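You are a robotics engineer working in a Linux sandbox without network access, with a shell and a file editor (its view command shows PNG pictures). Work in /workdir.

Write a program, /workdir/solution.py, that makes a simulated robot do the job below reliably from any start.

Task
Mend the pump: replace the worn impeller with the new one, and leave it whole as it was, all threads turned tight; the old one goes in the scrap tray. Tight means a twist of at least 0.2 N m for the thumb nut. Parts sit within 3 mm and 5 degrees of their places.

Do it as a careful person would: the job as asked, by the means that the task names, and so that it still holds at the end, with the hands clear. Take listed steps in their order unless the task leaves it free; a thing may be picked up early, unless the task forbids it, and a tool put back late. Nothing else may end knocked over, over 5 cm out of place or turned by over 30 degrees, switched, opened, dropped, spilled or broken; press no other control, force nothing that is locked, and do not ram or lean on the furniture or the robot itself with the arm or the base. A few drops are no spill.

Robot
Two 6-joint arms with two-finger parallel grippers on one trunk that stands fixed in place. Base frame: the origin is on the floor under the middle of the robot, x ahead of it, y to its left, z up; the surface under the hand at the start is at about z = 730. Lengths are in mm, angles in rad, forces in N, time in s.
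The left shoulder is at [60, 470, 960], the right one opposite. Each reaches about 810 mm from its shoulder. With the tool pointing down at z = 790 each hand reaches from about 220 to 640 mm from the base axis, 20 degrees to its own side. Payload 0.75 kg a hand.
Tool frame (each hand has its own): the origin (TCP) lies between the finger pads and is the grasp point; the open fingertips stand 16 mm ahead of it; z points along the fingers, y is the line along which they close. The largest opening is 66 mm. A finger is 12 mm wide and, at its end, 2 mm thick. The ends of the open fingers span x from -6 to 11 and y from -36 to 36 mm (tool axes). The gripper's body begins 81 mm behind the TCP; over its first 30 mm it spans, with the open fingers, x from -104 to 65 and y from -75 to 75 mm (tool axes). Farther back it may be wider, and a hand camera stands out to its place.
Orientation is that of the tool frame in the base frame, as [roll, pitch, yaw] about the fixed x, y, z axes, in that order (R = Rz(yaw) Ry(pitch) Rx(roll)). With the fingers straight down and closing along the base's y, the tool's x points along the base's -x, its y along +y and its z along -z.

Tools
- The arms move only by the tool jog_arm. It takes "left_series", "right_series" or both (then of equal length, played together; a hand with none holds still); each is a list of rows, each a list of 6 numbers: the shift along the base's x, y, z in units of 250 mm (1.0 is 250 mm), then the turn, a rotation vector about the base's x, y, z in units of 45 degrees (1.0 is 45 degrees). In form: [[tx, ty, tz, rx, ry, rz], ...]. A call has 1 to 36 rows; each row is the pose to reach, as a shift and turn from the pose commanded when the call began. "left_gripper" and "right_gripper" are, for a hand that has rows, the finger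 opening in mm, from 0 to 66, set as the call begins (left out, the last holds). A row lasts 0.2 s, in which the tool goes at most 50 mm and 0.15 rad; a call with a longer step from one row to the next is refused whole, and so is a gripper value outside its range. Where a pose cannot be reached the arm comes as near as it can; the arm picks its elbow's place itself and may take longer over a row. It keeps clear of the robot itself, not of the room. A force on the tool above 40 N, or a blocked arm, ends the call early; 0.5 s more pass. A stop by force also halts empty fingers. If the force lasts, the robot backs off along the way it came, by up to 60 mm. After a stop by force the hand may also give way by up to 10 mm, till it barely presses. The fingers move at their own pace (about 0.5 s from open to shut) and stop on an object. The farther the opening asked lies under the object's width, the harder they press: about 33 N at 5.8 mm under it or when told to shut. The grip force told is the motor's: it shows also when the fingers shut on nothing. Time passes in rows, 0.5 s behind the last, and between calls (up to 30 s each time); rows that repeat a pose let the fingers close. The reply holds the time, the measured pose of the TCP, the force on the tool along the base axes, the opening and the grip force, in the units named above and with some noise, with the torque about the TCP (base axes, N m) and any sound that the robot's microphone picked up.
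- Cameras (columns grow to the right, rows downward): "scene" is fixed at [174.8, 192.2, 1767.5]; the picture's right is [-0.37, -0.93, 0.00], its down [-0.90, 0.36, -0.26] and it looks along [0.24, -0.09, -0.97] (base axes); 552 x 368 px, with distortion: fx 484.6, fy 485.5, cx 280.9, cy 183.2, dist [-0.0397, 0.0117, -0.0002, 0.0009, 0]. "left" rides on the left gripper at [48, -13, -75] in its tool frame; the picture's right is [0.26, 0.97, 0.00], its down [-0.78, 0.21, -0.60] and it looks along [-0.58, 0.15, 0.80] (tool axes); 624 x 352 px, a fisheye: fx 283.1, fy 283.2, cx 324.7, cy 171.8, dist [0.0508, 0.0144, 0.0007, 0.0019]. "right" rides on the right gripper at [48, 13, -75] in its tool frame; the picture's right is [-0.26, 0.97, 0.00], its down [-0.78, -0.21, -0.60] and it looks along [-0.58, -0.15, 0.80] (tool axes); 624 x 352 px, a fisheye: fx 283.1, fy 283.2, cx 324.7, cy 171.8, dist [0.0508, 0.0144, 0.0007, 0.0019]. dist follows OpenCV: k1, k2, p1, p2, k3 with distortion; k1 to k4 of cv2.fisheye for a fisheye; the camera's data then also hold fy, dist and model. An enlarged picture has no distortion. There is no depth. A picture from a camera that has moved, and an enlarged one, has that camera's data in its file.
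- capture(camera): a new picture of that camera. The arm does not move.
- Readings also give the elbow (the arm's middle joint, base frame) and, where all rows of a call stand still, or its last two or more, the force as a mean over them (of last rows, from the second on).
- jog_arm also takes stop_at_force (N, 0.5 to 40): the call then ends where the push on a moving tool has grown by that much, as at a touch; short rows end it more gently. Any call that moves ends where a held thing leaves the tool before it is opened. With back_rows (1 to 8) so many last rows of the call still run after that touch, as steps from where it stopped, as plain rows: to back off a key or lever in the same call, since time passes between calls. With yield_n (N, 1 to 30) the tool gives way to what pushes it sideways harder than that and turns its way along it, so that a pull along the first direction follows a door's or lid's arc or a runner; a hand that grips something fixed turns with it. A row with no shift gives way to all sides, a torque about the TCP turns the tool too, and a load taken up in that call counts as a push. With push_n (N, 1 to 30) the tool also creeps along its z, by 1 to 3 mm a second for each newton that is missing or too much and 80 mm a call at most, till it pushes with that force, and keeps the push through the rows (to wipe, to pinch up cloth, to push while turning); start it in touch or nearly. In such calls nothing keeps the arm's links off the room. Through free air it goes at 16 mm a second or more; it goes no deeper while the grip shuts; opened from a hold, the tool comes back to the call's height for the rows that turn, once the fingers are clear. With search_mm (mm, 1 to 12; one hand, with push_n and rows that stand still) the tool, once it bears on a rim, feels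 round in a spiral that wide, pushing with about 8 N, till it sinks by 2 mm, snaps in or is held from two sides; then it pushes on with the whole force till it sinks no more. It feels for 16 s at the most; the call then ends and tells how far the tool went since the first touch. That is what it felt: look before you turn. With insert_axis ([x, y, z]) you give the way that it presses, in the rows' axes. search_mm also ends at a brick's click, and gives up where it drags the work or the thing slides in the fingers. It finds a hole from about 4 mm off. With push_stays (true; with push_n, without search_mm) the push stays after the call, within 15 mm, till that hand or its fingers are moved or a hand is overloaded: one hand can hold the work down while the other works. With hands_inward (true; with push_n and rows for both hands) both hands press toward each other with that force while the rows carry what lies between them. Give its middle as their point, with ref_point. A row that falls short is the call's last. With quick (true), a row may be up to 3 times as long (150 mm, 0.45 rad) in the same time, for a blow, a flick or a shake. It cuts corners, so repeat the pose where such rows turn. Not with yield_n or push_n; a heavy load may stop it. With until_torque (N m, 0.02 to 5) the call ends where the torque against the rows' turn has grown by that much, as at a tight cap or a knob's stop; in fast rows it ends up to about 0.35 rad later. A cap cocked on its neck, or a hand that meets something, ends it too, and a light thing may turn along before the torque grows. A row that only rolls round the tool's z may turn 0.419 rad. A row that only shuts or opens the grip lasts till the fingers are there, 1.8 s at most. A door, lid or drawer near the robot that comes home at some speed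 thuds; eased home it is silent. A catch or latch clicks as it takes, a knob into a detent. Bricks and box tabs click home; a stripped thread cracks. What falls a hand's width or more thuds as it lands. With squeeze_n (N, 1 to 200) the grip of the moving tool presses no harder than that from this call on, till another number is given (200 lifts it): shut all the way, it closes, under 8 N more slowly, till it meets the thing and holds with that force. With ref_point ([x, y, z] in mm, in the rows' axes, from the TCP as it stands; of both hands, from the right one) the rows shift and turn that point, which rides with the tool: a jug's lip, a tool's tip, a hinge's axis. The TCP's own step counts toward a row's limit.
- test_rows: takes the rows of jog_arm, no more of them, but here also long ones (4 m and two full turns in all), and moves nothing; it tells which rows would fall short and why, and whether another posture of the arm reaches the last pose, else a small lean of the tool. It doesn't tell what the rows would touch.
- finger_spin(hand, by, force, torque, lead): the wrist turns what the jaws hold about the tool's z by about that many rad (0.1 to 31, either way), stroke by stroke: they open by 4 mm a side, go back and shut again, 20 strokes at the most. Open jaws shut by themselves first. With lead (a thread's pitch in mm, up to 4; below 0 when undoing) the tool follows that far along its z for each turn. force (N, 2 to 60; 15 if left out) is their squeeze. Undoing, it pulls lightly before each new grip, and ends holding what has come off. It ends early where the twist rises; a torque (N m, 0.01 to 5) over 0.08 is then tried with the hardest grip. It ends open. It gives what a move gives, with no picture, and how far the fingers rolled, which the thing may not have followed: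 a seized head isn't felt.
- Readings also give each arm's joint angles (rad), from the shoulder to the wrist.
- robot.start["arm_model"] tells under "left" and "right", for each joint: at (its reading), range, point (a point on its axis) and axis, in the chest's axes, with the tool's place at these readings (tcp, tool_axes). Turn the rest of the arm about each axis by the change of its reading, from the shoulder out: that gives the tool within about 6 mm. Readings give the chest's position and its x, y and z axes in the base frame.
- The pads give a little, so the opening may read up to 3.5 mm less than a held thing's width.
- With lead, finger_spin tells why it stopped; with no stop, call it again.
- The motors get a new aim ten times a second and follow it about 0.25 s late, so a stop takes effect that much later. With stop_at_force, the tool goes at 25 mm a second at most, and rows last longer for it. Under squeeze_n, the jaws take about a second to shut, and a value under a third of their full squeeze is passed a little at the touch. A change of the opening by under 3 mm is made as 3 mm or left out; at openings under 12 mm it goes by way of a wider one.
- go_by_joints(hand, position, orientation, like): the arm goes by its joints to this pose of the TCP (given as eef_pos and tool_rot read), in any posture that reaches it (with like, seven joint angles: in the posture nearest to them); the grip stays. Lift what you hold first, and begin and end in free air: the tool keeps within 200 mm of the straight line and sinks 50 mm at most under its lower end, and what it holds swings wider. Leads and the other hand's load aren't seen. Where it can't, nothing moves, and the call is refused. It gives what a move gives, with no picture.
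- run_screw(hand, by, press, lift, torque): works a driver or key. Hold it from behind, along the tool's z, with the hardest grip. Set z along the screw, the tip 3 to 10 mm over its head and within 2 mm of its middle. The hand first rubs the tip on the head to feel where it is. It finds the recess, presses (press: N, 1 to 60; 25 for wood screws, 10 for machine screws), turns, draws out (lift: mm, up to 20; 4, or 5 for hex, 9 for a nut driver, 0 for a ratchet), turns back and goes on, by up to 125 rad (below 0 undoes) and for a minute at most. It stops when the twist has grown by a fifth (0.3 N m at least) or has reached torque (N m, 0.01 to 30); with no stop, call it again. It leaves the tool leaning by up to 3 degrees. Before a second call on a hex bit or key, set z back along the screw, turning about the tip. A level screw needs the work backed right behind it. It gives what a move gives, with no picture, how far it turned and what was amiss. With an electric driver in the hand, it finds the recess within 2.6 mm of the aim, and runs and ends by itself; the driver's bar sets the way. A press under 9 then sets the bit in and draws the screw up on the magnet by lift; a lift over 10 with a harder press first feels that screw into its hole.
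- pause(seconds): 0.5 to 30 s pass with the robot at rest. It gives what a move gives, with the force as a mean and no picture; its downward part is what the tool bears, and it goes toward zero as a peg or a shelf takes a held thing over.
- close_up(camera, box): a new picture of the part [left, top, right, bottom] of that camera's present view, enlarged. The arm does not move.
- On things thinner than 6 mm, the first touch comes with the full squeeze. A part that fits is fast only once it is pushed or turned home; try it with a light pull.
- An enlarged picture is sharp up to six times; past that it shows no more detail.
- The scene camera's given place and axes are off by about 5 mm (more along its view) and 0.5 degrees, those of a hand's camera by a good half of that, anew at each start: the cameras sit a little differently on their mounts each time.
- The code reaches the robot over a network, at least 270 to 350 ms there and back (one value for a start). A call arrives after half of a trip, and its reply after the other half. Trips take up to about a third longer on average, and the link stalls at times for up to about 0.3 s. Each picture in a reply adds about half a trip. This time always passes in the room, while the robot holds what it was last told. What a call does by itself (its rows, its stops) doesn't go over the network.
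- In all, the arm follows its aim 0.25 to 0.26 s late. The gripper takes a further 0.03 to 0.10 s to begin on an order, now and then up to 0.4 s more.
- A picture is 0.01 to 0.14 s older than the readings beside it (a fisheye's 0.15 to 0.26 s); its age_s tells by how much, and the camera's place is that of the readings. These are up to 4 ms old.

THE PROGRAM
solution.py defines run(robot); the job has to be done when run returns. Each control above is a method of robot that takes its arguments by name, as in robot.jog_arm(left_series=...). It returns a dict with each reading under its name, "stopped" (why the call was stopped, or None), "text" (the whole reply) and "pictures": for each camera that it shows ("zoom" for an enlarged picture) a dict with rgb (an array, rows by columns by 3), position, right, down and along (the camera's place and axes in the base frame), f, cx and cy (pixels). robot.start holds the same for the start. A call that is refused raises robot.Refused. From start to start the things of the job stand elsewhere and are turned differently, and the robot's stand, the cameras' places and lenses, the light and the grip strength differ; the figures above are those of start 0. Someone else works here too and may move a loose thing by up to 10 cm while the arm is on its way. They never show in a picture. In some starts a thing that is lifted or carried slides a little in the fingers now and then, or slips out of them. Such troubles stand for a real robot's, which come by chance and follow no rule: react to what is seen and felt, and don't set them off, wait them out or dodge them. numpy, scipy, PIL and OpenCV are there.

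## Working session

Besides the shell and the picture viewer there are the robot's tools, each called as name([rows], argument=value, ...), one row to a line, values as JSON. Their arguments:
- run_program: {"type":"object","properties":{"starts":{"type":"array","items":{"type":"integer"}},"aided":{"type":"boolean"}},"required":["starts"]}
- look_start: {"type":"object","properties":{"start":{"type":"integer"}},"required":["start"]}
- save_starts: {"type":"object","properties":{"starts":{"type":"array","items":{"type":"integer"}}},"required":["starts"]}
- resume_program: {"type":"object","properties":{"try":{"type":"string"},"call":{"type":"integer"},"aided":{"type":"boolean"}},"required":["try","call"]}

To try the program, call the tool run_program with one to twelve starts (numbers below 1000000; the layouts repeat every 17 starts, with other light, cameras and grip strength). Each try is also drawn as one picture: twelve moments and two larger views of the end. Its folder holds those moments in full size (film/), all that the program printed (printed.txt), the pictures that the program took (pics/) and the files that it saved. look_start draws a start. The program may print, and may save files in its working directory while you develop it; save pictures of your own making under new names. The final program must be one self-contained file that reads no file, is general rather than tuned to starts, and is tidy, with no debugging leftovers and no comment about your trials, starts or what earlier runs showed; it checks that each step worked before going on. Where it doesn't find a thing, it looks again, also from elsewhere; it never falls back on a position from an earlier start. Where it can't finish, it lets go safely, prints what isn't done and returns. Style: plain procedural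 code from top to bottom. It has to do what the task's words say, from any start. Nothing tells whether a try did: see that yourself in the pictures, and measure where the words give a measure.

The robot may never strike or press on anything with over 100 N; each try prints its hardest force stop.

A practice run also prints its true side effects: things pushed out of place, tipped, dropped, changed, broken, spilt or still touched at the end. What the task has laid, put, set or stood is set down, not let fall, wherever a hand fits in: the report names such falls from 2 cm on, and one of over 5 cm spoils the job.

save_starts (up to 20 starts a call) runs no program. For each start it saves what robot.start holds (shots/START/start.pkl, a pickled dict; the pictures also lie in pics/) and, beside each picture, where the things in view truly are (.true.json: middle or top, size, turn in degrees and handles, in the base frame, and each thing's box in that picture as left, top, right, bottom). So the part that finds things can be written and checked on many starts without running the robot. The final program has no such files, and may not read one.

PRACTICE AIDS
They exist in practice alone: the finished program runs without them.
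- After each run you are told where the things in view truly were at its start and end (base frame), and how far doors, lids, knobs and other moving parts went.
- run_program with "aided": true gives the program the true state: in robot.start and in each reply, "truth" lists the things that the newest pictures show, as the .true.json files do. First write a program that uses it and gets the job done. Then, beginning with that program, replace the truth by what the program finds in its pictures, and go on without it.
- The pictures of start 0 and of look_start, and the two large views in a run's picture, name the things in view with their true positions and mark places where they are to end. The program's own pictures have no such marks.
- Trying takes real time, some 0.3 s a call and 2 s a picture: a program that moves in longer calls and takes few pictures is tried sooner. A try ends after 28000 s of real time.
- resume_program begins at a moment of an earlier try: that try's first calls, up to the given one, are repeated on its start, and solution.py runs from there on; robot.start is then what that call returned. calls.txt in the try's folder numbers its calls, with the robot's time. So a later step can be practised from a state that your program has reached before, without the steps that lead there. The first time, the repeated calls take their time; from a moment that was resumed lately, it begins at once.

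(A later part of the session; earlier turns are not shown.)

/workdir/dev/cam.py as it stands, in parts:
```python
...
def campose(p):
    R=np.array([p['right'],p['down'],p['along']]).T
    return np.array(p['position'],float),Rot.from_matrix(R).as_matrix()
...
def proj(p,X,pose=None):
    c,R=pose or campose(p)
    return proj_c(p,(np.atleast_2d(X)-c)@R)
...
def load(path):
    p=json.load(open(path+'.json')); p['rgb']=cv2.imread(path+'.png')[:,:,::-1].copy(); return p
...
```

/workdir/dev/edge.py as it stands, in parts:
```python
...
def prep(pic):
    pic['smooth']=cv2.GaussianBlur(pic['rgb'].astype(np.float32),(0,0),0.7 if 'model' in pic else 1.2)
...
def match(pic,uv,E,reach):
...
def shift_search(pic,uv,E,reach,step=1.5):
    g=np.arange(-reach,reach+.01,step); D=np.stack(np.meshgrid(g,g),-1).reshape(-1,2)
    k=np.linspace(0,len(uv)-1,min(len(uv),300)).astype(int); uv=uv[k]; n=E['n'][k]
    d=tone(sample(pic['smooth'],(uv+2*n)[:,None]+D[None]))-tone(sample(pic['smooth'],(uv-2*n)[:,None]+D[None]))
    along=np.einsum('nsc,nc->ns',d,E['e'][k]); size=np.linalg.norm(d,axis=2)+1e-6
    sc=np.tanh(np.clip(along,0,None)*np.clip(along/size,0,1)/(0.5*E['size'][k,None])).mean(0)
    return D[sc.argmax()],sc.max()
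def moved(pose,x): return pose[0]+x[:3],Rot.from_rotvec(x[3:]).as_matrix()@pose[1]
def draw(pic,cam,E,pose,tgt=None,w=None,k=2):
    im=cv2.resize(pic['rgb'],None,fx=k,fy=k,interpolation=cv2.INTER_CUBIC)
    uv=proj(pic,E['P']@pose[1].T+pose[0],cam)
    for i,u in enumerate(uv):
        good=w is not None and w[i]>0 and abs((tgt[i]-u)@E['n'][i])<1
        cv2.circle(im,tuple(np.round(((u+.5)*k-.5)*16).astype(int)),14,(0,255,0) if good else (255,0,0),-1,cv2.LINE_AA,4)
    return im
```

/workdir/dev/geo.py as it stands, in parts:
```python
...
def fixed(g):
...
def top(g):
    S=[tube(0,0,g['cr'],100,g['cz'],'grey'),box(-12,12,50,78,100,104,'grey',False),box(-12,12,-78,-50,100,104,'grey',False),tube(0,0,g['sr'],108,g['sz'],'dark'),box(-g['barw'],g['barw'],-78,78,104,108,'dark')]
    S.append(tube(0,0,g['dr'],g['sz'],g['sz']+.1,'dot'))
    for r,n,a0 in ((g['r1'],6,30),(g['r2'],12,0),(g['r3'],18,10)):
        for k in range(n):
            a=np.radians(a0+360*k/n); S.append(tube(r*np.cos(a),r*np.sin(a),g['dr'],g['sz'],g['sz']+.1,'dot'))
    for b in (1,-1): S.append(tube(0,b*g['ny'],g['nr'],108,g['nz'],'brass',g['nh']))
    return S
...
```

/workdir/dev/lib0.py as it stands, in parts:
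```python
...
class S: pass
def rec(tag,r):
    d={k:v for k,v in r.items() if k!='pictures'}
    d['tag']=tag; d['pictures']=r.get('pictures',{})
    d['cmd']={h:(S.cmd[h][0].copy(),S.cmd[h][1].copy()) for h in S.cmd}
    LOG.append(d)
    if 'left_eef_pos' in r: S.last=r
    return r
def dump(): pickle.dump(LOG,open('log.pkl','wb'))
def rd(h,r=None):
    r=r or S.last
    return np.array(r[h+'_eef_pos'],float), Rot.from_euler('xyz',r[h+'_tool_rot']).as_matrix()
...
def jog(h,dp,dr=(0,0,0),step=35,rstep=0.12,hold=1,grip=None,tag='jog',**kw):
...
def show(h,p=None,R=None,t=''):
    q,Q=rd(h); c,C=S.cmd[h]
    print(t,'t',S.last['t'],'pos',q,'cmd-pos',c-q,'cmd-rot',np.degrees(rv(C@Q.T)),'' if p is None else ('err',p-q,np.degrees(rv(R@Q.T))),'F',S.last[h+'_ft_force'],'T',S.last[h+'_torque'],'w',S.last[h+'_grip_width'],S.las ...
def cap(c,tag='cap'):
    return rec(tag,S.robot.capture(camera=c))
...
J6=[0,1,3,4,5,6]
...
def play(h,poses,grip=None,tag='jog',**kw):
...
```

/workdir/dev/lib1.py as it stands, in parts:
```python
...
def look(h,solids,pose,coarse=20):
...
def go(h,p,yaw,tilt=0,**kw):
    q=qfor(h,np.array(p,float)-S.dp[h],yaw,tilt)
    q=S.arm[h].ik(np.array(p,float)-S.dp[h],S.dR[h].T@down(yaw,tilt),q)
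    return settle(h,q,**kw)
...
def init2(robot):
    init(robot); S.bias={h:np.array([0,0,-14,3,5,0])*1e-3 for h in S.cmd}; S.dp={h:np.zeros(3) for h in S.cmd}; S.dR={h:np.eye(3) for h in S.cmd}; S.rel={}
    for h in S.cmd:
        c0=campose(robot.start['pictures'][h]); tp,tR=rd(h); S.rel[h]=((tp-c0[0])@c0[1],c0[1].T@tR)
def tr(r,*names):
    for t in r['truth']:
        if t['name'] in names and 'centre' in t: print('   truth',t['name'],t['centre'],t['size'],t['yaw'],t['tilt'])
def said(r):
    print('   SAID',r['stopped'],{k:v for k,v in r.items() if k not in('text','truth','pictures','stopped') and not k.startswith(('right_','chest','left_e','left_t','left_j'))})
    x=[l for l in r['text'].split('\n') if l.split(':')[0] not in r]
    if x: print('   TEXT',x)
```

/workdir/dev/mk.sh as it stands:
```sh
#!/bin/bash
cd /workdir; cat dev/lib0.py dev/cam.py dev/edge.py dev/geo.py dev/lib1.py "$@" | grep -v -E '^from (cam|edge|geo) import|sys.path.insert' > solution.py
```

run_program(starts=[0], aided=true)

```text
start 0: the program ran to its end; ended at 336 s after 45 calls; force stops 0; side effects: none; picture: runs/005_start0/film.png
truly, at the start (base frame, mm): new impeller middle [466.0, 67.0, 753.0], turned -152.0 degrees; pump cover middle [429.0, 230.0, 852.0], turned -90.0 degrees; inlet strainer middle [429.0, 230.0, 863.0], turned -90.0 degrees; thumb nut middle [429.0, 296.0, 858.0], turned -90.0 degrees; thumb nut middle [429.0, 164.0, 858.0], turned -90.0 degrees; scrap tray top [339.0, -40.0, 746.0], turned -90.0 degrees; scrap tray middle [339.0, -40.0, 754.0], turned -90.0 degrees; coolant pump middle [436.0, 230.0, 802.0], turned -90.0 degrees; pump board middle [409.0, 230.0, 742.0], turned -90.0 degrees
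truly, at the end (base frame, mm): new impeller middle [466.0, 67.0, 753.0], turned -152.0 degrees; pump cover middle [430.0, 229.0, 852.0], turned -90.0 degrees; inlet strainer middle [430.0, 229.0, 863.0], turned -90.0 degrees; thumb nut middle [431.0, 295.0, 859.0], turned 85.0 degrees; thumb nut middle [430.0, 163.0, 858.0], turned -90.0 degrees; scrap tray top [339.0, -40.0, 746.0], turned -90.0 degrees; coolant pump middle [437.0, 229.0, 802.0], turned -90.0 degrees; pump board middle [410.0, 230.0, 742.0], turned -90.0 degrees; scrap tray middle [339.0, -40.0, 754.0], turned -90.0 degrees; leaflet middle [736.0, 255.0, 863.0], turned -80.0 degrees
] [ -5.68   1.23 -18.34   7.67   7.84  -7.8 ]
   settle 4 [ 0.19 -1.46 -0.8 ] [ -0.01  -1.03   4.89   7.48 -12.16  -5.45] [ -5.68   2.26 -23.23   0.18  20.    -2.35]
look 312 0.54 true [428.96 294.72 868.41] dp [-0.94  2.12  2.81] dR [ 0.46 -0.41 -2.32]
 t 42.1 pos [429.9 292.6 865.6] cmd-pos [ 2.4   0.47 -5.08] cmd-rot [0.29 1.   0.11]  F [-0.3, 0.7, 9.1] T [-0.05, 0.14, 0.0] w 39.6 0.1
   SAID None {'t': 118.8, 'left_ft_force': [-0.8, 0.7, 0.1], 'left_mean force': [-0.82, 0.28, -0.71], 'left_grip_width': 66.0, 'left_grip_force': 0.0, 'fingers rolled': -3.211, 'strokes': 5}
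 t 118.8 pos [432.8 291.6 867.5] cmd-pos [-0.5   1.47 -6.98] cmd-rot [  -3.64   -2.82 -126.32]  F [-0.8, 0.7, 0.1] T [-0.08, -0.11, 0.03] w 66.0 0.0
[0.429, 0.36, 0.0, 1.745, 0.042, 1.066, 2.655]
   truth thumb nut [430.0, 296.0, 858.0] [26.0, 26.0, 16.0] 92.0 0
   truth thumb nut [429.0, 164.0, 858.0] [26.0, 26.0, 16.0] -90.0 0
   SAID None {'t': 215.0, 'left_ft_force': [1.8, -0.9, 0.0], 'left_mean force': [0.82, -0.72, 0.4], 'left_grip_width': 66.0, 'left_grip_force': 0.0, 'fingers rolled': -3.438, 'strokes': 4}
 t 215.0 pos [428.6 290.5 861.1] cmd-pos [ 3.7   2.57 -0.58] cmd-rot [  -4.44   -4.81 -126.72]  F [1.8, -0.9, 0.0] T [0.07, 0.05, -0.04] w 66.0 0.0
[0.422, 0.368, 0.0, 1.758, 0.073, 1.059, 2.639]
   truth thumb nut [430.0, 296.0, 859.0] [26.0, 26.0, 16.0] -79.0 0
   truth thumb nut [429.0, 164.0, 858.0] [26.0, 26.0, 16.0] -90.0 0
   SAID the grip shut on nothing {'t': 272.0, 'left_ft_force': [0.3, -0.5, 0.1], 'left_mean force': [-0.37, -0.34, 2.07], 'left_grip_width': 23.4, 'left_grip_force': 32.7, 'fingers rolled': -0.471, 'strokes': 1}
 t 272.0 pos [428.4 288.8 868.4] cmd-pos [ 3.9   4.27 -7.88] cmd-rot [ -2.42  -4.85 -63.71]  F [0.3, -0.5, 0.1] T [-0.1, -0.18, 0.02] w 23.4 32.7
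[0.426, 0.37, 0.0, 1.726, 0.072, 1.112, 1.546]
   truth thumb nut [431.0, 295.0, 859.0] [26.0, 26.0, 16.0] -30.0 0
   truth thumb nut [429.0, 163.0, 858.0] [26.0, 26.0, 16.0] -90.0 0
   SAID None {'t': 334.9, 'left_ft_force': [-1.8, 1.1, -0.1], 'left_mean force': [-1.22, 0.61, -0.83], 'left_grip_width': 65.7, 'left_grip_force': 0.1, 'fingers rolled': -2.374, 'strokes': 3}
 t 334.9 pos [432.2 291.8 868.2] cmd-pos [ 0.1   1.27 -7.68] cmd-rot [  -6.06   -5.89 -111.47]  F [-1.8, 1.1, -0.1] T [-0.03, -0.09, 0.01] w 65.7 0.1
[0.412, 0.386, 0.0, 1.703, 0.082, 1.134, 2.363]
   truth thumb nut [431.0, 295.0, 859.0] [26.0, 26.0, 16.0] 85.0 0
   truth thumb nut [430.0, 163.0, 858.0] [26.0, 26.0, 16.0] -90.0 0
```

```bash
cd /workdir/runs/005_start0; head -24 printed.txt | cut -c1-200 | sed 's/array//g; s/  */ /g'; python3 -c "
import pickle,cv2,numpy as np
L=pickle.load(open('log.pkl','rb'))
z=[l['pictures']['zoom']['rgb'] for l in L if 'zoom' in l['pictures']]
print([a.shape for a in z])
z=[cv2.resize(a,(500,500)) for a in z]
cv2.imwrite('/workdir/dev/v.png',np.vstack([np.hstack(z[:3]),np.hstack(z[3:6])])[:,:,::-1])
print([l['text'] for l in L if l['tag']=='spin'][0])
"
```

```text
 settle 0 [-1.9 0.5 -5.7] [ 2.34 2.76 15.4 -1.88 -10.89 4.33] [ -2.34 -2.76 -29.4 3. 15.89 -4.33]
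 settle 1 [-1. 1.2 2. ] [-1.7 -2.99 -2.41 1.48 10.43 -0.4 ] [ -0.64 0.23 -26.99 1.52 5.45 -3.93]
 settle 2 [ 2.4 -0.4 -0.5] [ -2.04 -3.15 6.42 -0.59 -19.68 -3.57] [ 1.4 3.38 -33.41 2.11 25.13 -0.75]
 settle 3 [-2.8 1.9 -2.3] [ 1.97 1.11 6.31 -4.44 8.73 1.22] [ -0.58 2.27 -39.72 5.95 16.4 -1.97]
 settle 4 [ 1.4 -2.2 0.1] [ 0.79 7.09 -10.79 3.62 2.53 -1.52] [ -1.37 -3.71 -28.93 2.34 13.87 -0.44]
look 580 0.71 true [419.48 229.46 974.57] dp [-0.92 1.66 2.47] dR [ 0.57 0.09 -2.2 ]
 settle 0 [ 3.38 -3.34 4.17] [ 3.25 -3.03 -10.52 1.36 -4.74 2.68] [ -4.62 -0.68 -18.42 0.98 18.61 -3.12]
 settle 1 [-0.62 3.46 -1.53] [-5.89 4.38 -0.96 -2.61 10.6 -4.64] [ 1.27 -5.06 -17.46 3.59 8.01 1.52]
 settle 2 [1.68 0.26 1.47] [-1.71 -2.5 -1.61 -1.34 -3.82 -1.08] [ 2.97 -2.56 -16.81 4.93 11.83 2.6 ]
 settle 3 [-1.52 0.76 -0.53] [-2.02 2.08 -1.15 4.26 9.89 -3.58] [ 4.99 -4.64 -15.65 0.67 1.95 9.1 ]
 settle 4 [ 0.08 -0.84 0.17] [ 0.82 0.03 -0.65 2.17 -1.1 0.02] [ 4.16 -4.66 -15.65 -1.5 3.05 9.08]
look 430 0.61 true [429.07 295.24 912.23] dp [-0.93 1.74 2.53] dR [ 0.5 0.15 -2.16]
 settle 0 [ 2.67 -2.76 0.63] [ 6.46 2.51 -6.27 -7.58 -8.12 12.01] [-2.44 -7.17 -9.38 6.08 11.16 -3.08]
 settle 1 [-1.33 0.84 1.93] [-4.24 -5.01 0.47 8.77 9.09 -5.62] [ 1.8 -2.17 -9.85 -2.69 2.07 2.54]
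 settle 2 [ 0.07 0.34 -2.67] [ 0.25 4.45 3.25 -2.54 -7.1 0.32] [ 1.55 -6.61 -12.63 -0.15 9.18 2.22]
 settle 3 [-3.23 -1.16 2.63] [ 5.05 -8.8 3.66 2.08 9.22 4.94] [ -3.24 2.19 -16.29 -2.23 -0.04 -2.39]
 settle 4 [ 1.57 -1.66 -2.37] [ 5.39 2.72 4.92 -8.04 -20.41 8.17] [ -8.63 -0.53 -21.21 5.81 20.37 -14.56]
look 369 0.58 true [430.79 294.54 879.7 ] dp [-0.71 1.94 2.6 ] dR [ 0.48 -0.37 -2.29]
 settle 0 [-0.71 0.04 -0.5 ] [-2.23 -1.1 3.8 6.96 -2.89 -9.26] [ -6.4 0.57 -25.01 -1.15 23.25 -5.3 ]
 settle 1 [-2.11 1.54 -0.2 ] [-0.72 1.33 -1.23 -1.29 14.44 0.64] [ -5.68 -1.86 -23.78 0.14 8.82 -5.94]
 settle 2 [ 1.19 -0.56 0.8 ] [-0.23 -0.09 -2.97 0.58 -1.21 0.1 ] [ -5.68 -1.86 -20.81 0.14 10.03 -5.4 ]
 settle 3 [ 0.59 -0.46 1.9 ] [ 1.04 -3.09 -2.47 -1.53 2.19 2.49] [ -5.68 1.23 -18.34 7.67 7.84 -7.8 ]
 settle 4 [ 0.19 -1.46 -0.8 ] [ -0.01 -1.03 4.89 7.48 -12.16 -5.45] [ -5.68 2.26 -23.23 0.18 20. -2.35]
look 312 0.54 true [428.96 294.72 868.41] dp [-0.94 2.12 2.81] dR [ 0.46 -0.41 -2.32]
[(624, 624, 3), (624, 624, 3), (624, 624, 3), (624, 624, 3), (624, 624, 3), (624, 624, 3)]
t: 118.8
left_eef_pos: [432.8, 291.6, 867.5]
left_tool_rot: [3.096, 0.011, -0.895]
left_ft_force: [-0.8, 0.7, 0.1]
left_mean force: [-0.82, 0.28, -0.71]
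left_torque: [-0.08, -0.11, 0.03]
left_grip_width: 66.0
left_grip_force: 0.0
left_joint angles: [0.429, 0.36, 0.0, 1.745, 0.042, 1.066, 2.655]
left_elbow: [206.8, 403.2, 1220.1]
right_eef_pos: [353.6, -27.8, 1029.4]
right_tool_rot: [-3.128, -0.006, -3.14]
right_ft_force: [-0.2, -0.2, 0.4]
right_mean force: [-0.03, 0.06, 0.12]
right_torque: [0.0, -0.03, 0.04]
right_grip_width: 66.0
right_grip_force: 0.0
right_joint angles: [0.986, 0.745, 0.0, 0.524, -0.002, 1.887, 0.983]
right_elbow: [196.9, -263.8, 1140.1]
chest position: [0.2, 0.2, 960.1]
chest axes: [[1.0, 0.0, 0.0], [0.0, 1.0, 0.0], [0.0, 0.0, 1.0]]
fingers rolled: -3.211
strokes: 5
```

View /workdir/dev/v.png

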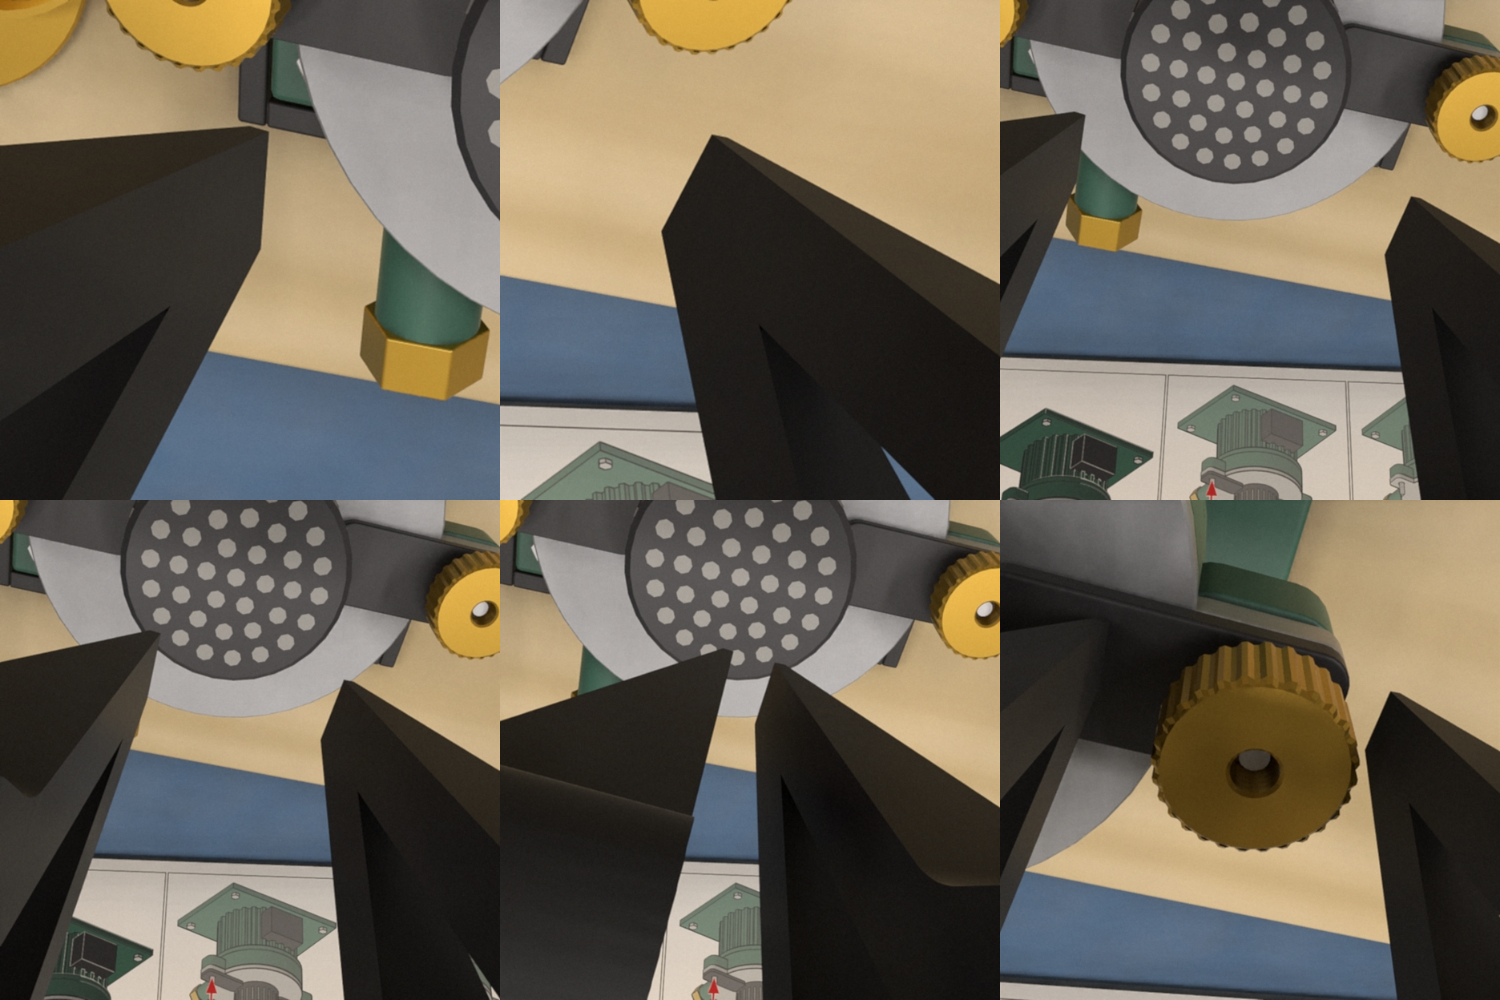

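View /workdir/runs/005_start0/film.png

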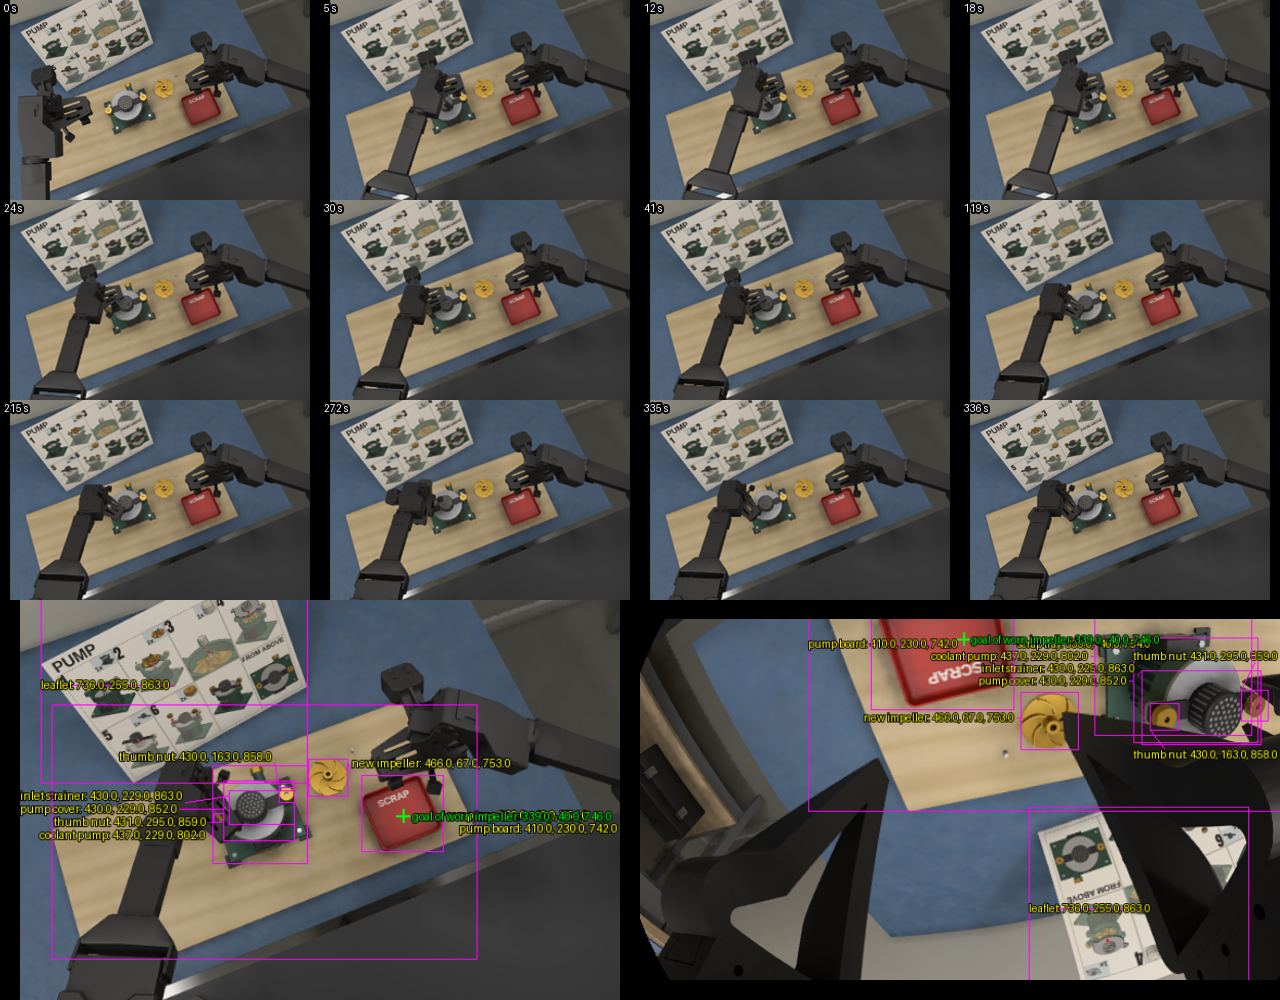

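```bash
cd /workdir; cat >> dev/lib1.py <<'E'
def roll(h,ang,pre=0,grip=None,step=0.41,rise=0,**kw):
    c,C=S.cmd[h]; n=int(np.ceil(abs(ang)/step)); z=C[:,2]
    rows=[[0.]*6]*pre+[[float(x) for x in np.r_[0,0,rise*k/n/250,z*ang*k/n/(np.pi/4)]] for k in range(1,n+1)]
    a={h+'_series':rows}
    if grip is not None: a[h+'_gripper']=grip
    r=S.robot.jog_arm(**a,**kw); S.cmd[h]=(c+[0,0,rise],Rot.from_rotvec(z*ang).as_matrix()@C); rec('roll',r)
    if r['stopped']: print('  STOP',r['stopped'])
    return r
def qr(h): return np.array(S.last[h+'_joint angles'])[J6]
E
cat > dev/e4.py <<'E'
def run(robot):
  try:
    init2(robot)
    P=np.array([429,230,742.]); pose=(P,np.eye(3)); SO=fixed(G)+top(G)
    h='left'
    go(h,P+(0,66,170),0,n=2,grip=38); look(h,SO,pose)
    q0=qr(h); p0=rd(h)[0]
    def pr(t): print(t,S.last['t'],np.round((qr(h)-q0)*1e3).astype(int),rd(h)[0]-p0)
    for i in range(5): play(h,[S.cmd[h]]); pr('zero1')
    for i in range(3): play(h,[S.cmd[h]]*5); pr('zero5')
    for i in range(3): rec('p',robot.pause(seconds=0.5)); pr('pause')
    for i in range(8): jog(h,(0,0.5,0),hold=0); pr('y.5')
    for i in range(8): jog(h,(0,0.01,0),hold=0); pr('y.01')
    c=S.cmd[h]
    for i in range(4):
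        rec('gbj',robot.go_by_joints(hand=h,position=[float(x) for x in c[0]],orientation=[float(x) for x in Rot.from_matrix(c[1]).as_euler('xyz')])); pr('gbj')
    go(h,P+(0,66,140),0,n=2); look(h,SO,pose)
    go(h,P+(0,66,127),0,n=3); show(h)
    r=roll(h,qr(h)[5]+2.85); print(qr(h)); show(h)
    for i in range(5):
        r=roll(h,-5.7,pre=3,grip=21); print('undo',qr(h)); show(h); said(r)
        tr(cap(h),'thumb nut')
        r=roll(h,5.7,pre=2,grip=34); print('back',qr(h)); show(h)
  finally: dump()
E
dev/mk.sh dev/e4.py
```

```text
(no output)
```

run_program(starts=[0], aided=true)

```text
start 0: the program ran to its end; ended at 99 s after 56 calls; force stops 0; side effects: strainer is still touched; pump nut is still touched; picture: runs/006_start0/film.png
truly, at the start (base frame, mm): new impeller middle [466.0, 67.0, 753.0], turned -152.0 degrees; pump cover middle [429.0, 230.0, 852.0], turned -90.0 degrees; inlet strainer middle [429.0, 230.0, 863.0], turned -90.0 degrees; thumb nut middle [429.0, 296.0, 858.0], turned -90.0 degrees; thumb nut middle [429.0, 164.0, 858.0], turned -90.0 degrees; scrap tray top [339.0, -40.0, 746.0], turned -90.0 degrees; scrap tray middle [339.0, -40.0, 754.0], turned -90.0 degrees; coolant pump middle [436.0, 230.0, 802.0], turned -90.0 degrees; pump board middle [409.0, 230.0, 742.0], turned -90.0 degrees
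truly, at the end (base frame, mm): new impeller middle [464.0, 64.0, 753.0], turned -151.0 degrees; pump cover middle [426.0, 225.0, 852.0], turned -90.0 degrees; inlet strainer middle [426.0, 225.0, 863.0], turned -90.0 degrees; thumb nut middle [426.0, 291.0, 858.0], turned -69.0 degrees; thumb nut middle [426.0, 159.0, 858.0], turned -90.0 degrees; scrap tray top [337.0, -44.0, 746.0], turned -90.0 degrees; coolant pump middle [433.0, 225.0, 802.0], turned -90.0 degrees; pump board middle [406.0, 226.0, 742.0], turned -90.0 degrees; scrap tray middle [337.0, -44.0, 754.0], turned -90.0 degrees; leaflet middle [736.0, 255.0, 863.0], turned -80.0 degrees
w a turn about the tool's z of": [4.538, -1.571], 'stopped in row 15 (left hand)': 'the held thing left the tool; the commanded pose is now the measured one'}
   truth thumb nut [426.0, 292.0, 858.0] [26.0, 26.0, 16.0] 8.0 0
   truth thumb nut [427.0, 160.0, 858.0] [26.0, 26.0, 16.0] -90.0 0
back [ 0.47  0.31  1.83 -0.01  0.99 -3.04]
 t 68.6 pos [418.1 287.7 866.6] cmd-pos [12.55  6.66 -0.04] cmd-rot [-0.52  1.55 13.39]  F [3.1, 8.5, 2.3] T [-0.05, -0.15, 0.23] w 35.3 4.6
undo [0.45 0.31 1.82 0.01 1.01 2.6 ]
 t 73.3 pos [422.4 295.3 868.9] cmd-pos [ 8.25 -0.94 -2.34] cmd-rot [ 0.29  0.88 14.29]  F [8.5, 11.8, 8.5] T [0.14, 0.06, 0.08] w 24.8 18.9
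   SAID None {'t': 73.3, 'left_ft_force': [8.5, 11.8, 8.5], 'left_grip_width': 24.8, 'left_grip_force': 18.9, "left joints allow a turn about the tool's z of": [5.585, -0.349]}
   truth thumb nut [425.0, 292.0, 859.0] [26.0, 26.0, 16.0] -134.0 0
   truth thumb nut [426.0, 160.0, 858.0] [26.0, 26.0, 16.0] -90.0 0
back [ 0.48  0.31  1.83 -0.02  1.   -3.03]
 t 78.5 pos [419.4 286.6 866.7] cmd-pos [11.25  7.76 -0.14] cmd-rot [-0.88  1.76 13.39]  F [8.3, 4.9, 5.4] T [0.13, -0.03, 0.1] w 36.0 4.3
undo [0.45 0.31 1.82 0.02 0.98 2.6 ]
 t 83.0 pos [425.9 288.2 869.5] cmd-pos [ 4.75  6.16 -2.94] cmd-rot [ 1.26  2.4  14.74]  F [20.3, 2.3, 4.4] T [0.08, -0.09, 0.03] w 24.4 19.4
   SAID None {'t': 83.0, 'left_ft_force': [20.3, 2.3, 4.4], 'left_grip_width': 24.4, 'left_grip_force': 19.4, "left joints allow a turn about the tool's z of": [5.585, -0.349]}
   truth thumb nut [425.0, 292.0, 859.0] [26.0, 26.0, 16.0] -108.0 0
   truth thumb nut [426.0, 160.0, 858.0] [26.0, 26.0, 16.0] -90.0 0
back [ 0.48  0.31  1.83 -0.01  1.   -3.03]
 t 88.6 pos [418.7 286.9 866.6] cmd-pos [11.95  7.46 -0.04] cmd-rot [-0.66  1.47 13.16]  F [5.8, 7.2, 4.1] T [0.08, -0.08, 0.14] w 35.6 4.0
undo [0.45 0.31 1.82 0.01 1.   2.61]
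 t 93.2 pos [424.5 290.7 868.4] cmd-pos [ 6.15  3.66 -1.84] cmd-rot [ 0.67  1.59 14.17]  F [16.8, 5.9, 4.7] T [0.12, 0.09, 0.02] w 24.8 19.6
   SAID None {'t': 93.2, 'left_ft_force': [16.8, 5.9, 4.7], 'left_grip_width': 24.8, 'left_grip_force': 19.6, "left joints allow a turn about the tool's z of": [5.585, -0.349]}
   truth thumb nut [425.0, 291.0, 859.0] [26.0, 26.0, 16.0] -105.0 0
   truth thumb nut [426.0, 159.0, 858.0] [26.0, 26.0, 16.0] -90.0 0
back [ 0.48  0.31  1.83 -0.01  0.99 -3.03]
 t 99.2 pos [419.1 286.5 866.5] cmd-pos [11.55  7.86  0.06] cmd-rot [-0.7   1.77 13.27]  F [8.4, 5.3, 6.8] T [0.16, 0.04, 0.1] w 35.6 3.9
```

```bash
cd /workdir/runs/; cd $(ls | tail -1); cut -c1-200 printed.txt | sed 's/array//g; s/  */ /g' | head -38
```

```text
look 406 0.6 true [424.76 299.88 914.57] dp [-0.84 1.68 2.27] dR [ 0.46 0.23 -2.34]
zero1 5.7 [ 0 -2 -2 0 0 0] [ 0.5 -0.5 0.6]
zero1 6.8 [ 0 -2 -4 0 0 0] [ 0.8 -0.7 1.1]
zero1 7.9 [ 0 -4 -4 0 0 0] [ 0.6 -0.7 1.8]
zero1 8.9 [ 0 -4 -5 0 0 0] [ 0.8 -0.8 2.2]
zero1 10.1 [ 0 -4 -5 0 0 0] [ 1.2 -1. 2.4]
zero5 12.0 [ 2 -5 -5 0 0 0] [ 1.4 -1.3 3. ]
zero5 13.8 [ 2 -5 -7 0 2 0] [ 1.5 -1.4 3.6]
zero5 15.7 [ 2 -7 -7 0 2 2] [ 1.7 -1.5 4. ]
pause 17.1 [ 2 -7 -7 0 2 2] [ 1.8 -1.8 4.3]
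pause 18.4 [ 2 -7 -9 0 2 2] [ 1.9 -1.9 4.6]
pause 19.8 [ 2 -9 -9 0 2 2] [ 2. -1.9 4.8]
y.5 20.8 [ 2 -9 -9 0 2 2] [ 2.1 -1.9 4.9]
y.5 21.9 [ 2 -9 -9 0 2 2] [ 2.3 -1.9 5.2]
y.5 23.0 [ 2 -9 -9 0 5 2] [ 1.7 -1.7 5.5]
y.5 24.1 [ 2 -9 -11 0 5 2] [ 1.9 -1.7 5.8]
y.5 25.1 [ 2 -11 -11 0 7 2] [ 2.1 -1.4 6.3]
y.5 26.2 [ -2 -11 -12 0 7 -1] [ 2.9 -0.4 6.7]
y.5 27.2 [ -2 -11 -12 0 7 -1] [ 3.1 -0.3 7. ]
y.5 28.3 [ -2 -11 -12 0 7 -1] [ 3.2 -0.3 7.2]
y.01 29.4 [ -4 -11 -12 0 7 -1] [ 3.2 -0.1 7.4]
y.01 30.4 [ -4 -12 -12 0 7 -1] [ 3.2 -0.1 7.6]
y.01 31.5 [ -4 -12 -12 0 7 -1] [ 3.2 -0.1 7.8]
y.01 32.6 [ -4 -12 -12 0 7 -1] [ 3.2 -0.2 8. ]
y.01 33.6 [ -4 -12 -12 0 9 -1] [ 3.2 -0.2 8.1]
y.01 34.7 [ -4 -14 -14 0 9 -1] [ 3.2 -0.2 8.3]
y.01 35.8 [ -4 -14 -14 0 9 -1] [ 3.2 -0.2 8.5]
y.01 36.9 [ -4 -14 -14 0 9 -1] [ 3.1 -0.5 8.6]
gbj 38.0 [ -4 -14 -14 0 12 -1] [ 2.6 -0.1 8.8]
gbj 39.0 [ -4 -14 -14 -2 12 -1] [ 2.9 -0.2 9. ]
gbj 40.1 [ -4 -14 -16 -2 12 -1] [ 3.1 -0.1 9.3]
gbj 41.2 [ -4 -14 -16 -2 12 -1] [ 3.4 -0.2 9.4]
look 372 0.57 true [429.63 294.53 883.34] dp [-0.97 2.03 2.74] dR [ 0.48 -0.46 -2.28]
 t 48.8 pos [428.9 294. 866. ] cmd-pos [1.75 0.36 0.56] cmd-rot [-0.15 0.46 -0.14] F [-2.8, 0.9, 4.4] T [-0.14, -0.17, 0.05] w 38.3 0.3
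[ 0.42 0.35 1.77 0. 1.01 -2.81]
 t 51.5 pos [439.5 299.2 866.2] cmd-pos [-8.85 -4.84 0.36] cmd-rot [-0.14 1.5 -3.23] F [17.5, -3.8, -0.6] T [0.07, -0.11, 0.43] w 38.3 0.9
 STOP stopped in row 14 (left hand): the held thing left the tool; the commanded pose is now the measured one
undo [0.46 0.34 1.79 0.04 1.08 1.16]
```

```bash
cd /workdir; cat > dev/a4.py <<'E'
import pickle,sys; sys.path.insert(0,'dev')
from geo import *
L=pickle.load(open('runs/005_start0/log.pkl','rb'))
ims=[]
for l in L:
    if 'left_grip_width' in l: last=l
    if l['tag']=='fing' or (l['tag']=='cap' and not ims):
        print(last['left_grip_width']); im=l['pictures']['left']['rgb']
        ims.append(cv2.resize((255*(im/255.)**0.55).astype(np.uint8),None,fx=1.5,fy=1.5,interpolation=cv2.INTER_CUBIC))
cv2.imwrite('dev/v.png',np.vstack([np.hstack(ims[:2]),np.hstack(ims[2:4])])[:,:,::-1])
E
python3 dev/a4.py
```

```text
66.0
45.9
26.1
5.9
```

View /workdir/dev/v.png

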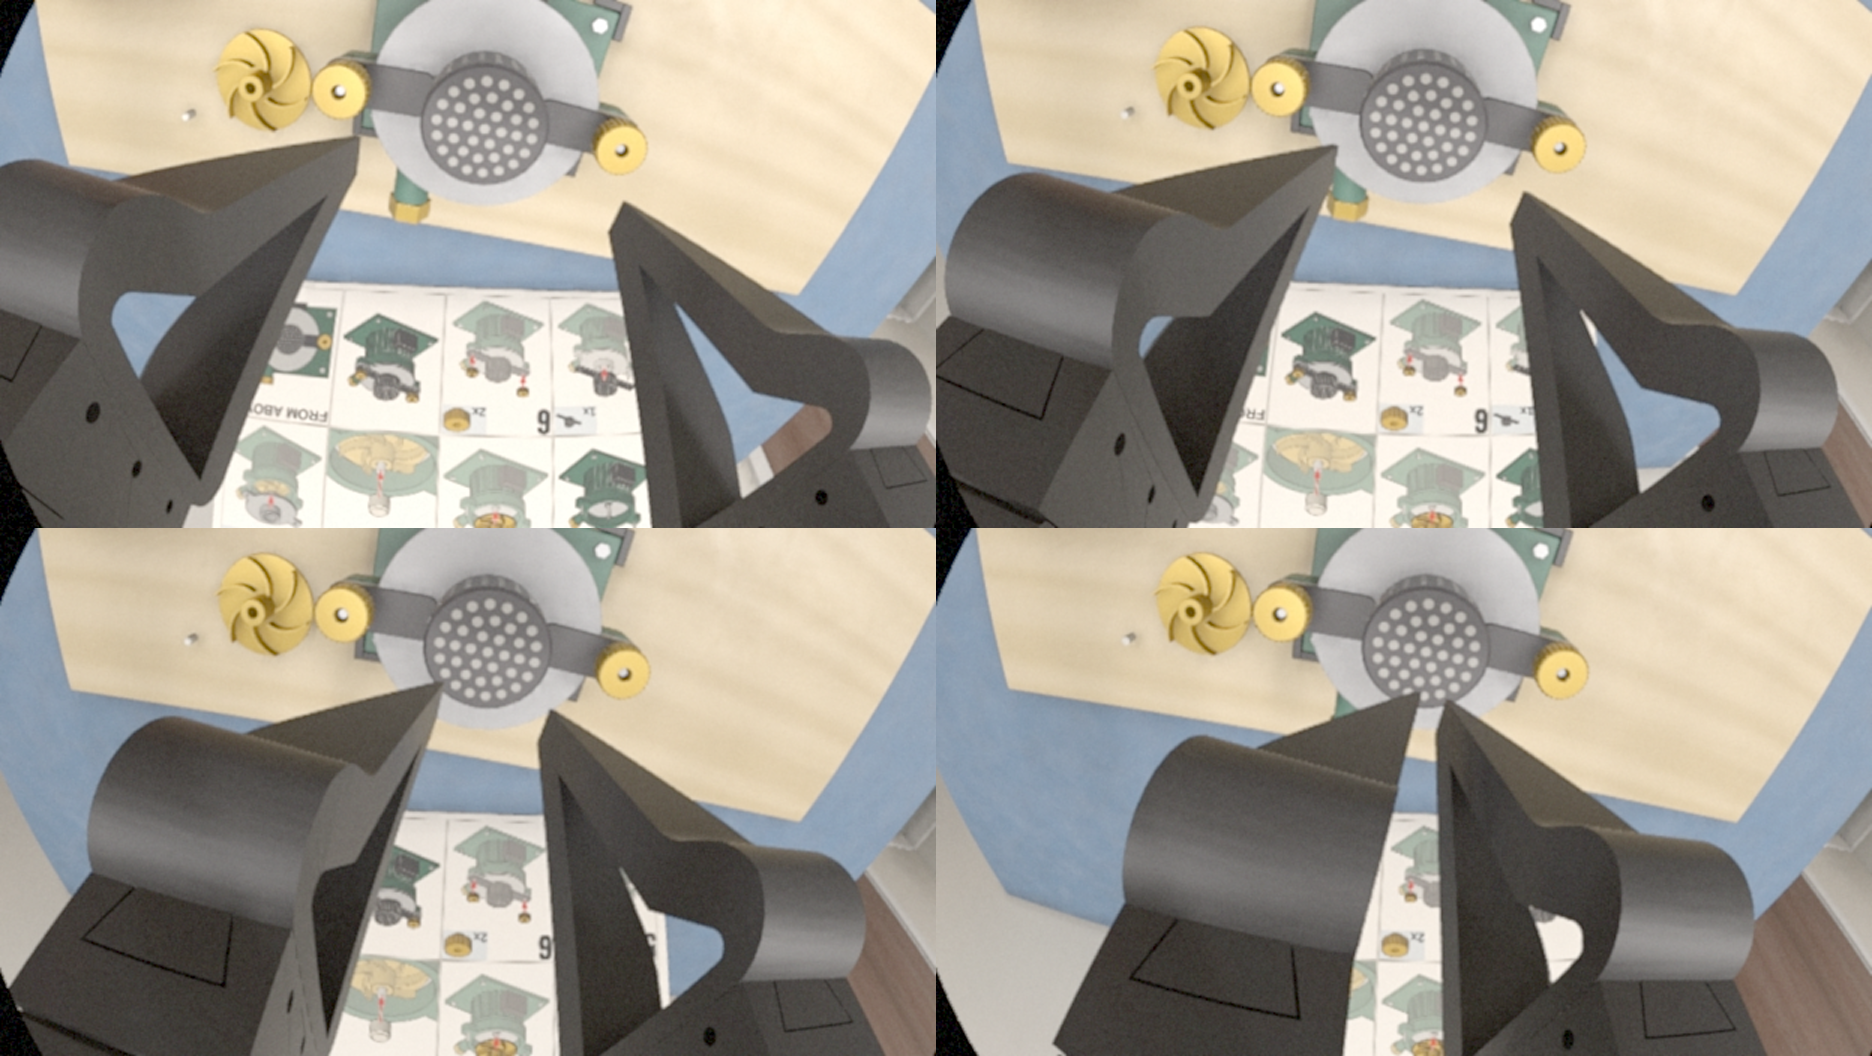

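```bash
cd /workdir; cat > dev/a5.py <<'E'
import pickle,sys; sys.path.insert(0,'dev')
from geo import *
from scipy.optimize import least_squares
d=pickle.load(open('shots/0/start.pkl','rb')); pic=d['pictures']['left']
c,C=campose(pic); tp,tR=np.array(d['left_eef_pos']),Rot.from_euler('xyz',d['left_tool_rot']).as_matrix()
cam=((c-tp)@tR,tR.T@C); print(cam)
W=[66,45.9,26.1,5.9]
pts={'near':[(-1,0,360,138),(-1,1,401,147),(-1,2,443,155),(-1,3,483,164),(1,0,625,202),(1,1,588,193),(1,2,551,183),(1,3,511,173)],
'far':[(-1,0,356,172),(1,0,609,233),(1,1,575,224),(1,2,538,213),(1,3,501,205)],
'notch':[(-1,0,215,212),(-1,1,292,228),(-1,2,373,247),(1,0,762,330),(1,1,727,320),(1,2,680,310),(1,3,600,297)]}
U=lambda u,v:(np.array([u,v])+.5)/1.5-.5
for k,P in pts.items():
    f=lambda x:np.concatenate([proj(pic,[x[0],x[3]+s*(W[i]/2+x[1]),x[2]],cam)[0]-U(u,v) for s,i,u,v in P])
    r=least_squares(f,[0,0,0,0]); print(k,r.x,np.abs(r.fun).max())
lines={'outer':[(-1,0,110,182),(-1,1,192,191),(-1,2,245,208),(1,0,845,338),(1,1,810,329),(1,2,765,317),(1,3,706,307),(-1,3,320,220)],
'faredge':[(-1,0,215,495),(1,0,652,525),(1,1,606,525),(1,2,556,525),(1,3,508,525)]}
for k,P in lines.items():
    x0=6 if k=='outer' else -6; y0=2 if k=='outer' else 0
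    def f(x):
        return np.concatenate([proj(pic,[x0+x[0]*x[2+j],s*(W[i]/2+y0+x[1]*x[2+j]),16-x[2+j]],cam)[0]-U(u,v) for j,(s,i,u,v) in enumerate(P)])
    r=least_squares(f,[0,0.3]+[40]*len(P)); print(k,r.x,np.abs(r.fun).max())
E
python3 dev/a5.py
```

```text
(array([ 47.65, -13.31, -74.12]), array([[ 0.25, -0.78, -0.58],
       [ 0.97,  0.21,  0.15],
       [ 0.  , -0.6 ,  0.8 ]]))
near [ 7.15  0.48 18.47 -0.24] 1.0076875652029003
far [-2.09  0.33 18.2  -0.28] 0.9761805848118286
notch [ 17.3    6.72 -34.65   0.48] 6.407097831966439
outer [ 0.26  0.41 50.56 47.67 49.85 52.41 52.2  51.4  50.39 50.15] 2.0579839358687053
faredge [-0.33  0.11 68.01 64.06 63.86 63.95 64.44] 2.522985512962464
```

```bash
cd /workdir; cat > dev/a6.py <<'E'
import pickle,sys; sys.path.insert(0,'dev')
from geo import *
from scipy.optimize import least_squares
def flines(g,w):
    xn,xf,yi,yo,z,sxn,syo,sxf,syi=g
    P,T,ins=[],[],[]
    for s in (1,-1):
        for a,b,n in [((xn+sxn*2,yo+syo*2,z-2),(xn+sxn*42,yo+syo*42,z-42),14),((xf+sxf*2,yi+syi*2,z-2),(xf+sxf*45,yi+syi*45,z-45),14),((xn-1.5,yi,z),(xf+1.5,yi,z),8)]:
            a,b=[np.array([v[0],s*(w/2+v[1]),v[2]]) for v in (a,b)]
            P.append(np.linspace(a,b,n)); T.append(np.tile(b-a,(n,1))); ins.append(np.tile([3,s*(w/2+4),z-15],(n,1)))
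    return np.vstack(P),np.vstack(T),np.vstack(ins)
def fE(pic,cam,g,w):
    P,T,I=flines(g,w); uv=proj(pic,P,cam); t=proj(pic,P+T*.01,cam)-uv
    n=np.c_[t[:,1],-t[:,0]]/np.linalg.norm(t,axis=1)[:,None]
    n*=np.sign(((uv-proj(pic,I,cam))*n).sum(1))[:,None]
    return dict(P=P,n=n,e=np.tile([1.,0,0],(len(P),1)),size=np.full(len(P),1.))
g=np.array([7,-2.5,0.3,1.5,16,.26,.41,-.33,.11])
D=[]
for s in range(17):
    d=pickle.load(open(f'shots/{s}/start.pkl','rb'))
    for h in ('left','right'):
        pic=d['pictures'][h]; prep(pic); c,C=campose(pic); tp,tR=np.array(d[h+'_eef_pos']),Rot.from_euler('xyz',d[h+'_tool_rot']).as_matrix()
        cam=((c-tp)@tR,tR.T@C); D.append([pic,cam,np.zeros(6),66.])
        if s<3: print(s,h,cam[0],cam[1][:,2],pic['f'],pic['cx'],pic['cy'],pic['dist'],pic['rgb'].shape)
L=pickle.load(open('runs/005_start0/log.pkl','rb')); k=0
for l in L:
    if 'left_grip_width' in l: last=l
    if l['tag']=='fing':
        pic=l['pictures']['left']; prep(pic); D.append([pic,D[0][1],D[0][2],last['left_grip_width']])
N=34; own=lambda i:i if i<N else 0
X=np.zeros((N,6)); SG=np.array([2,2,2,.004,.004,.004])
for reach in (14,6,3,2,2):
    M=[]
    for i,(pic,cam,_,w) in enumerate(D):
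        c=moved(cam,X[own(i)]); E=fE(pic,c,g,w); uv=proj(pic,E['P'],c)
        if reach==14: uv=uv+shift_search(pic,uv,E,12)[0]
        M.append((E,)+match(pic,uv,E,min(reach,8)))
    def f(v):
        g=v[:9]; X=v[9:].reshape(N,6); r=[]
        for i,((pic,cam,_,w),(E,tgt,ww)) in enumerate(zip(D,M)):
            e=((proj(pic,flines(g,w)[0],moved(cam,X[own(i)]))-tgt)*E['n']).sum(1)*np.sqrt(ww)/.5
            r.append(np.sign(e)*np.sqrt(np.log1p(e*e/reach)*reach))
        return np.concatenate(r+[(X/SG).ravel(),[(g[3]-1.5)*3]])
    sp=np.zeros((len(f(np.r_[g,X.ravel()])),9+6*N)); sp[:,:9]=1
    for i in range(len(D)): sp[72*i:72*i+72,9+6*own(i):15+6*own(i)]=1
    sp[72*len(D):72*len(D)+6*N,9:]=np.eye(6*N)
    r=least_squares(f,np.r_[g,X.ravel()],jac_sparsity=sp,x_scale=np.r_[[1]*5,[.02]*4,np.tile(SG,N)],max_nfev=15); g=r.x[:9]; X=r.x[9:].reshape(N,6); print(reach,np.round(g,3),r.cost)
print(np.c_[X[:,:3],np.degrees(X[:,3:])][:10]); print(X.mean(0),X[:,:3].std(0),np.degrees(X[:,3:]).std(0))
ims=[]
for i in (0,5,9,13,28,35):
    pic,cam,_,w=D[i]; E,tgt,ww=M[i]; ims.append(draw(pic,moved(cam,X[own(i)]),E,(np.zeros(3),np.eye(3)),tgt,ww)[120:560,150:1100])
cv2.imwrite('dev/v.png',np.vstack([np.hstack(ims[i:i+2]) for i in (0,2,4)])[:,:,::-1])
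E
time python3 dev/a6.py
```

```text
0 left [ 47.65 -13.31 -74.12] [-0.58  0.15  0.8 ] 283.1 324.7 171.8 [0.05 0.01 0.   0.  ] (352, 624, 3)
0 right [ 48.15  12.34 -74.73] [-0.58 -0.15  0.8 ] 283.1 324.7 171.8 [0.05 0.01 0.   0.  ] (352, 624, 3)
1 left [ 46.81 -12.14 -73.81] [-0.58  0.15  0.8 ] 283.1 324.7 171.8 [0.05 0.01 0.   0.  ] (352, 624, 3)
1 right [ 47.62  13.15 -75.33] [-0.58 -0.15  0.8 ] 283.1 324.7 171.8 [0.05 0.01 0.   0.  ] (352, 624, 3)
2 left [ 46.75 -13.87 -73.78] [-0.58  0.15  0.8 ] 283.1 324.7 171.8 [0.05 0.01 0.   0.  ] (352, 624, 3)
2 right [ 47.67  12.32 -75.1 ] [-0.58 -0.15  0.8 ] 283.1 324.7 171.8 [0.05 0.01 0.   0.  ] (352, 624, 3)
14 [ 8.88 -0.85 -0.08  1.97 15.42  0.2   0.45 -0.36  0.1 ] 2248.3571722869547
6 [ 8.85 -0.87 -0.07  2.01 15.37  0.2   0.43 -0.36  0.1 ] 773.124524194067
3 [ 8.83 -0.9  -0.06  2.04 15.39  0.2   0.43 -0.36  0.1 ] 417.19567391729845
2 [ 8.84 -0.9  -0.05  2.   15.4   0.2   0.43 -0.36  0.1 ] 344.7912574003988
2 [ 8.84 -0.91 -0.05  2.   15.41  0.2   0.43 -0.36  0.1 ] 344.18992475955116
[[ 0.96 -0.23 -2.52 -0.3   0.16 -0.19]
 [-0.17  0.64  0.69 -0.13  0.05  0.08]
 [-0.9   0.74  2.96 -0.25 -0.18  0.87]
 [ 2.16 -1.17 -1.52 -0.1  -0.03  0.15]
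 [-0.98  1.76  4.57 -0.21  0.04 -0.22]
 [-2.06  2.85  0.66  0.07  0.15 -0.15]
 [ 2.76  0.61 -1.1  -0.31  0.16 -0.08]
 [ 0.76  0.93 -0.79 -0.05 -0.14 -0.08]
 [ 2.36  0.74 -0.94 -0.04  0.05  0.13]
 [ 3.17  0.37 -0.96  0.05  0.16 -0.02]]
[ 0.    0.11 -0.   -0.   -0.    0.  ] [2.06 1.54 2.22] [0.18 0.15 0.4 ]
real	0m17.319s
user	0m9.752s
sys	0m0.320s
```

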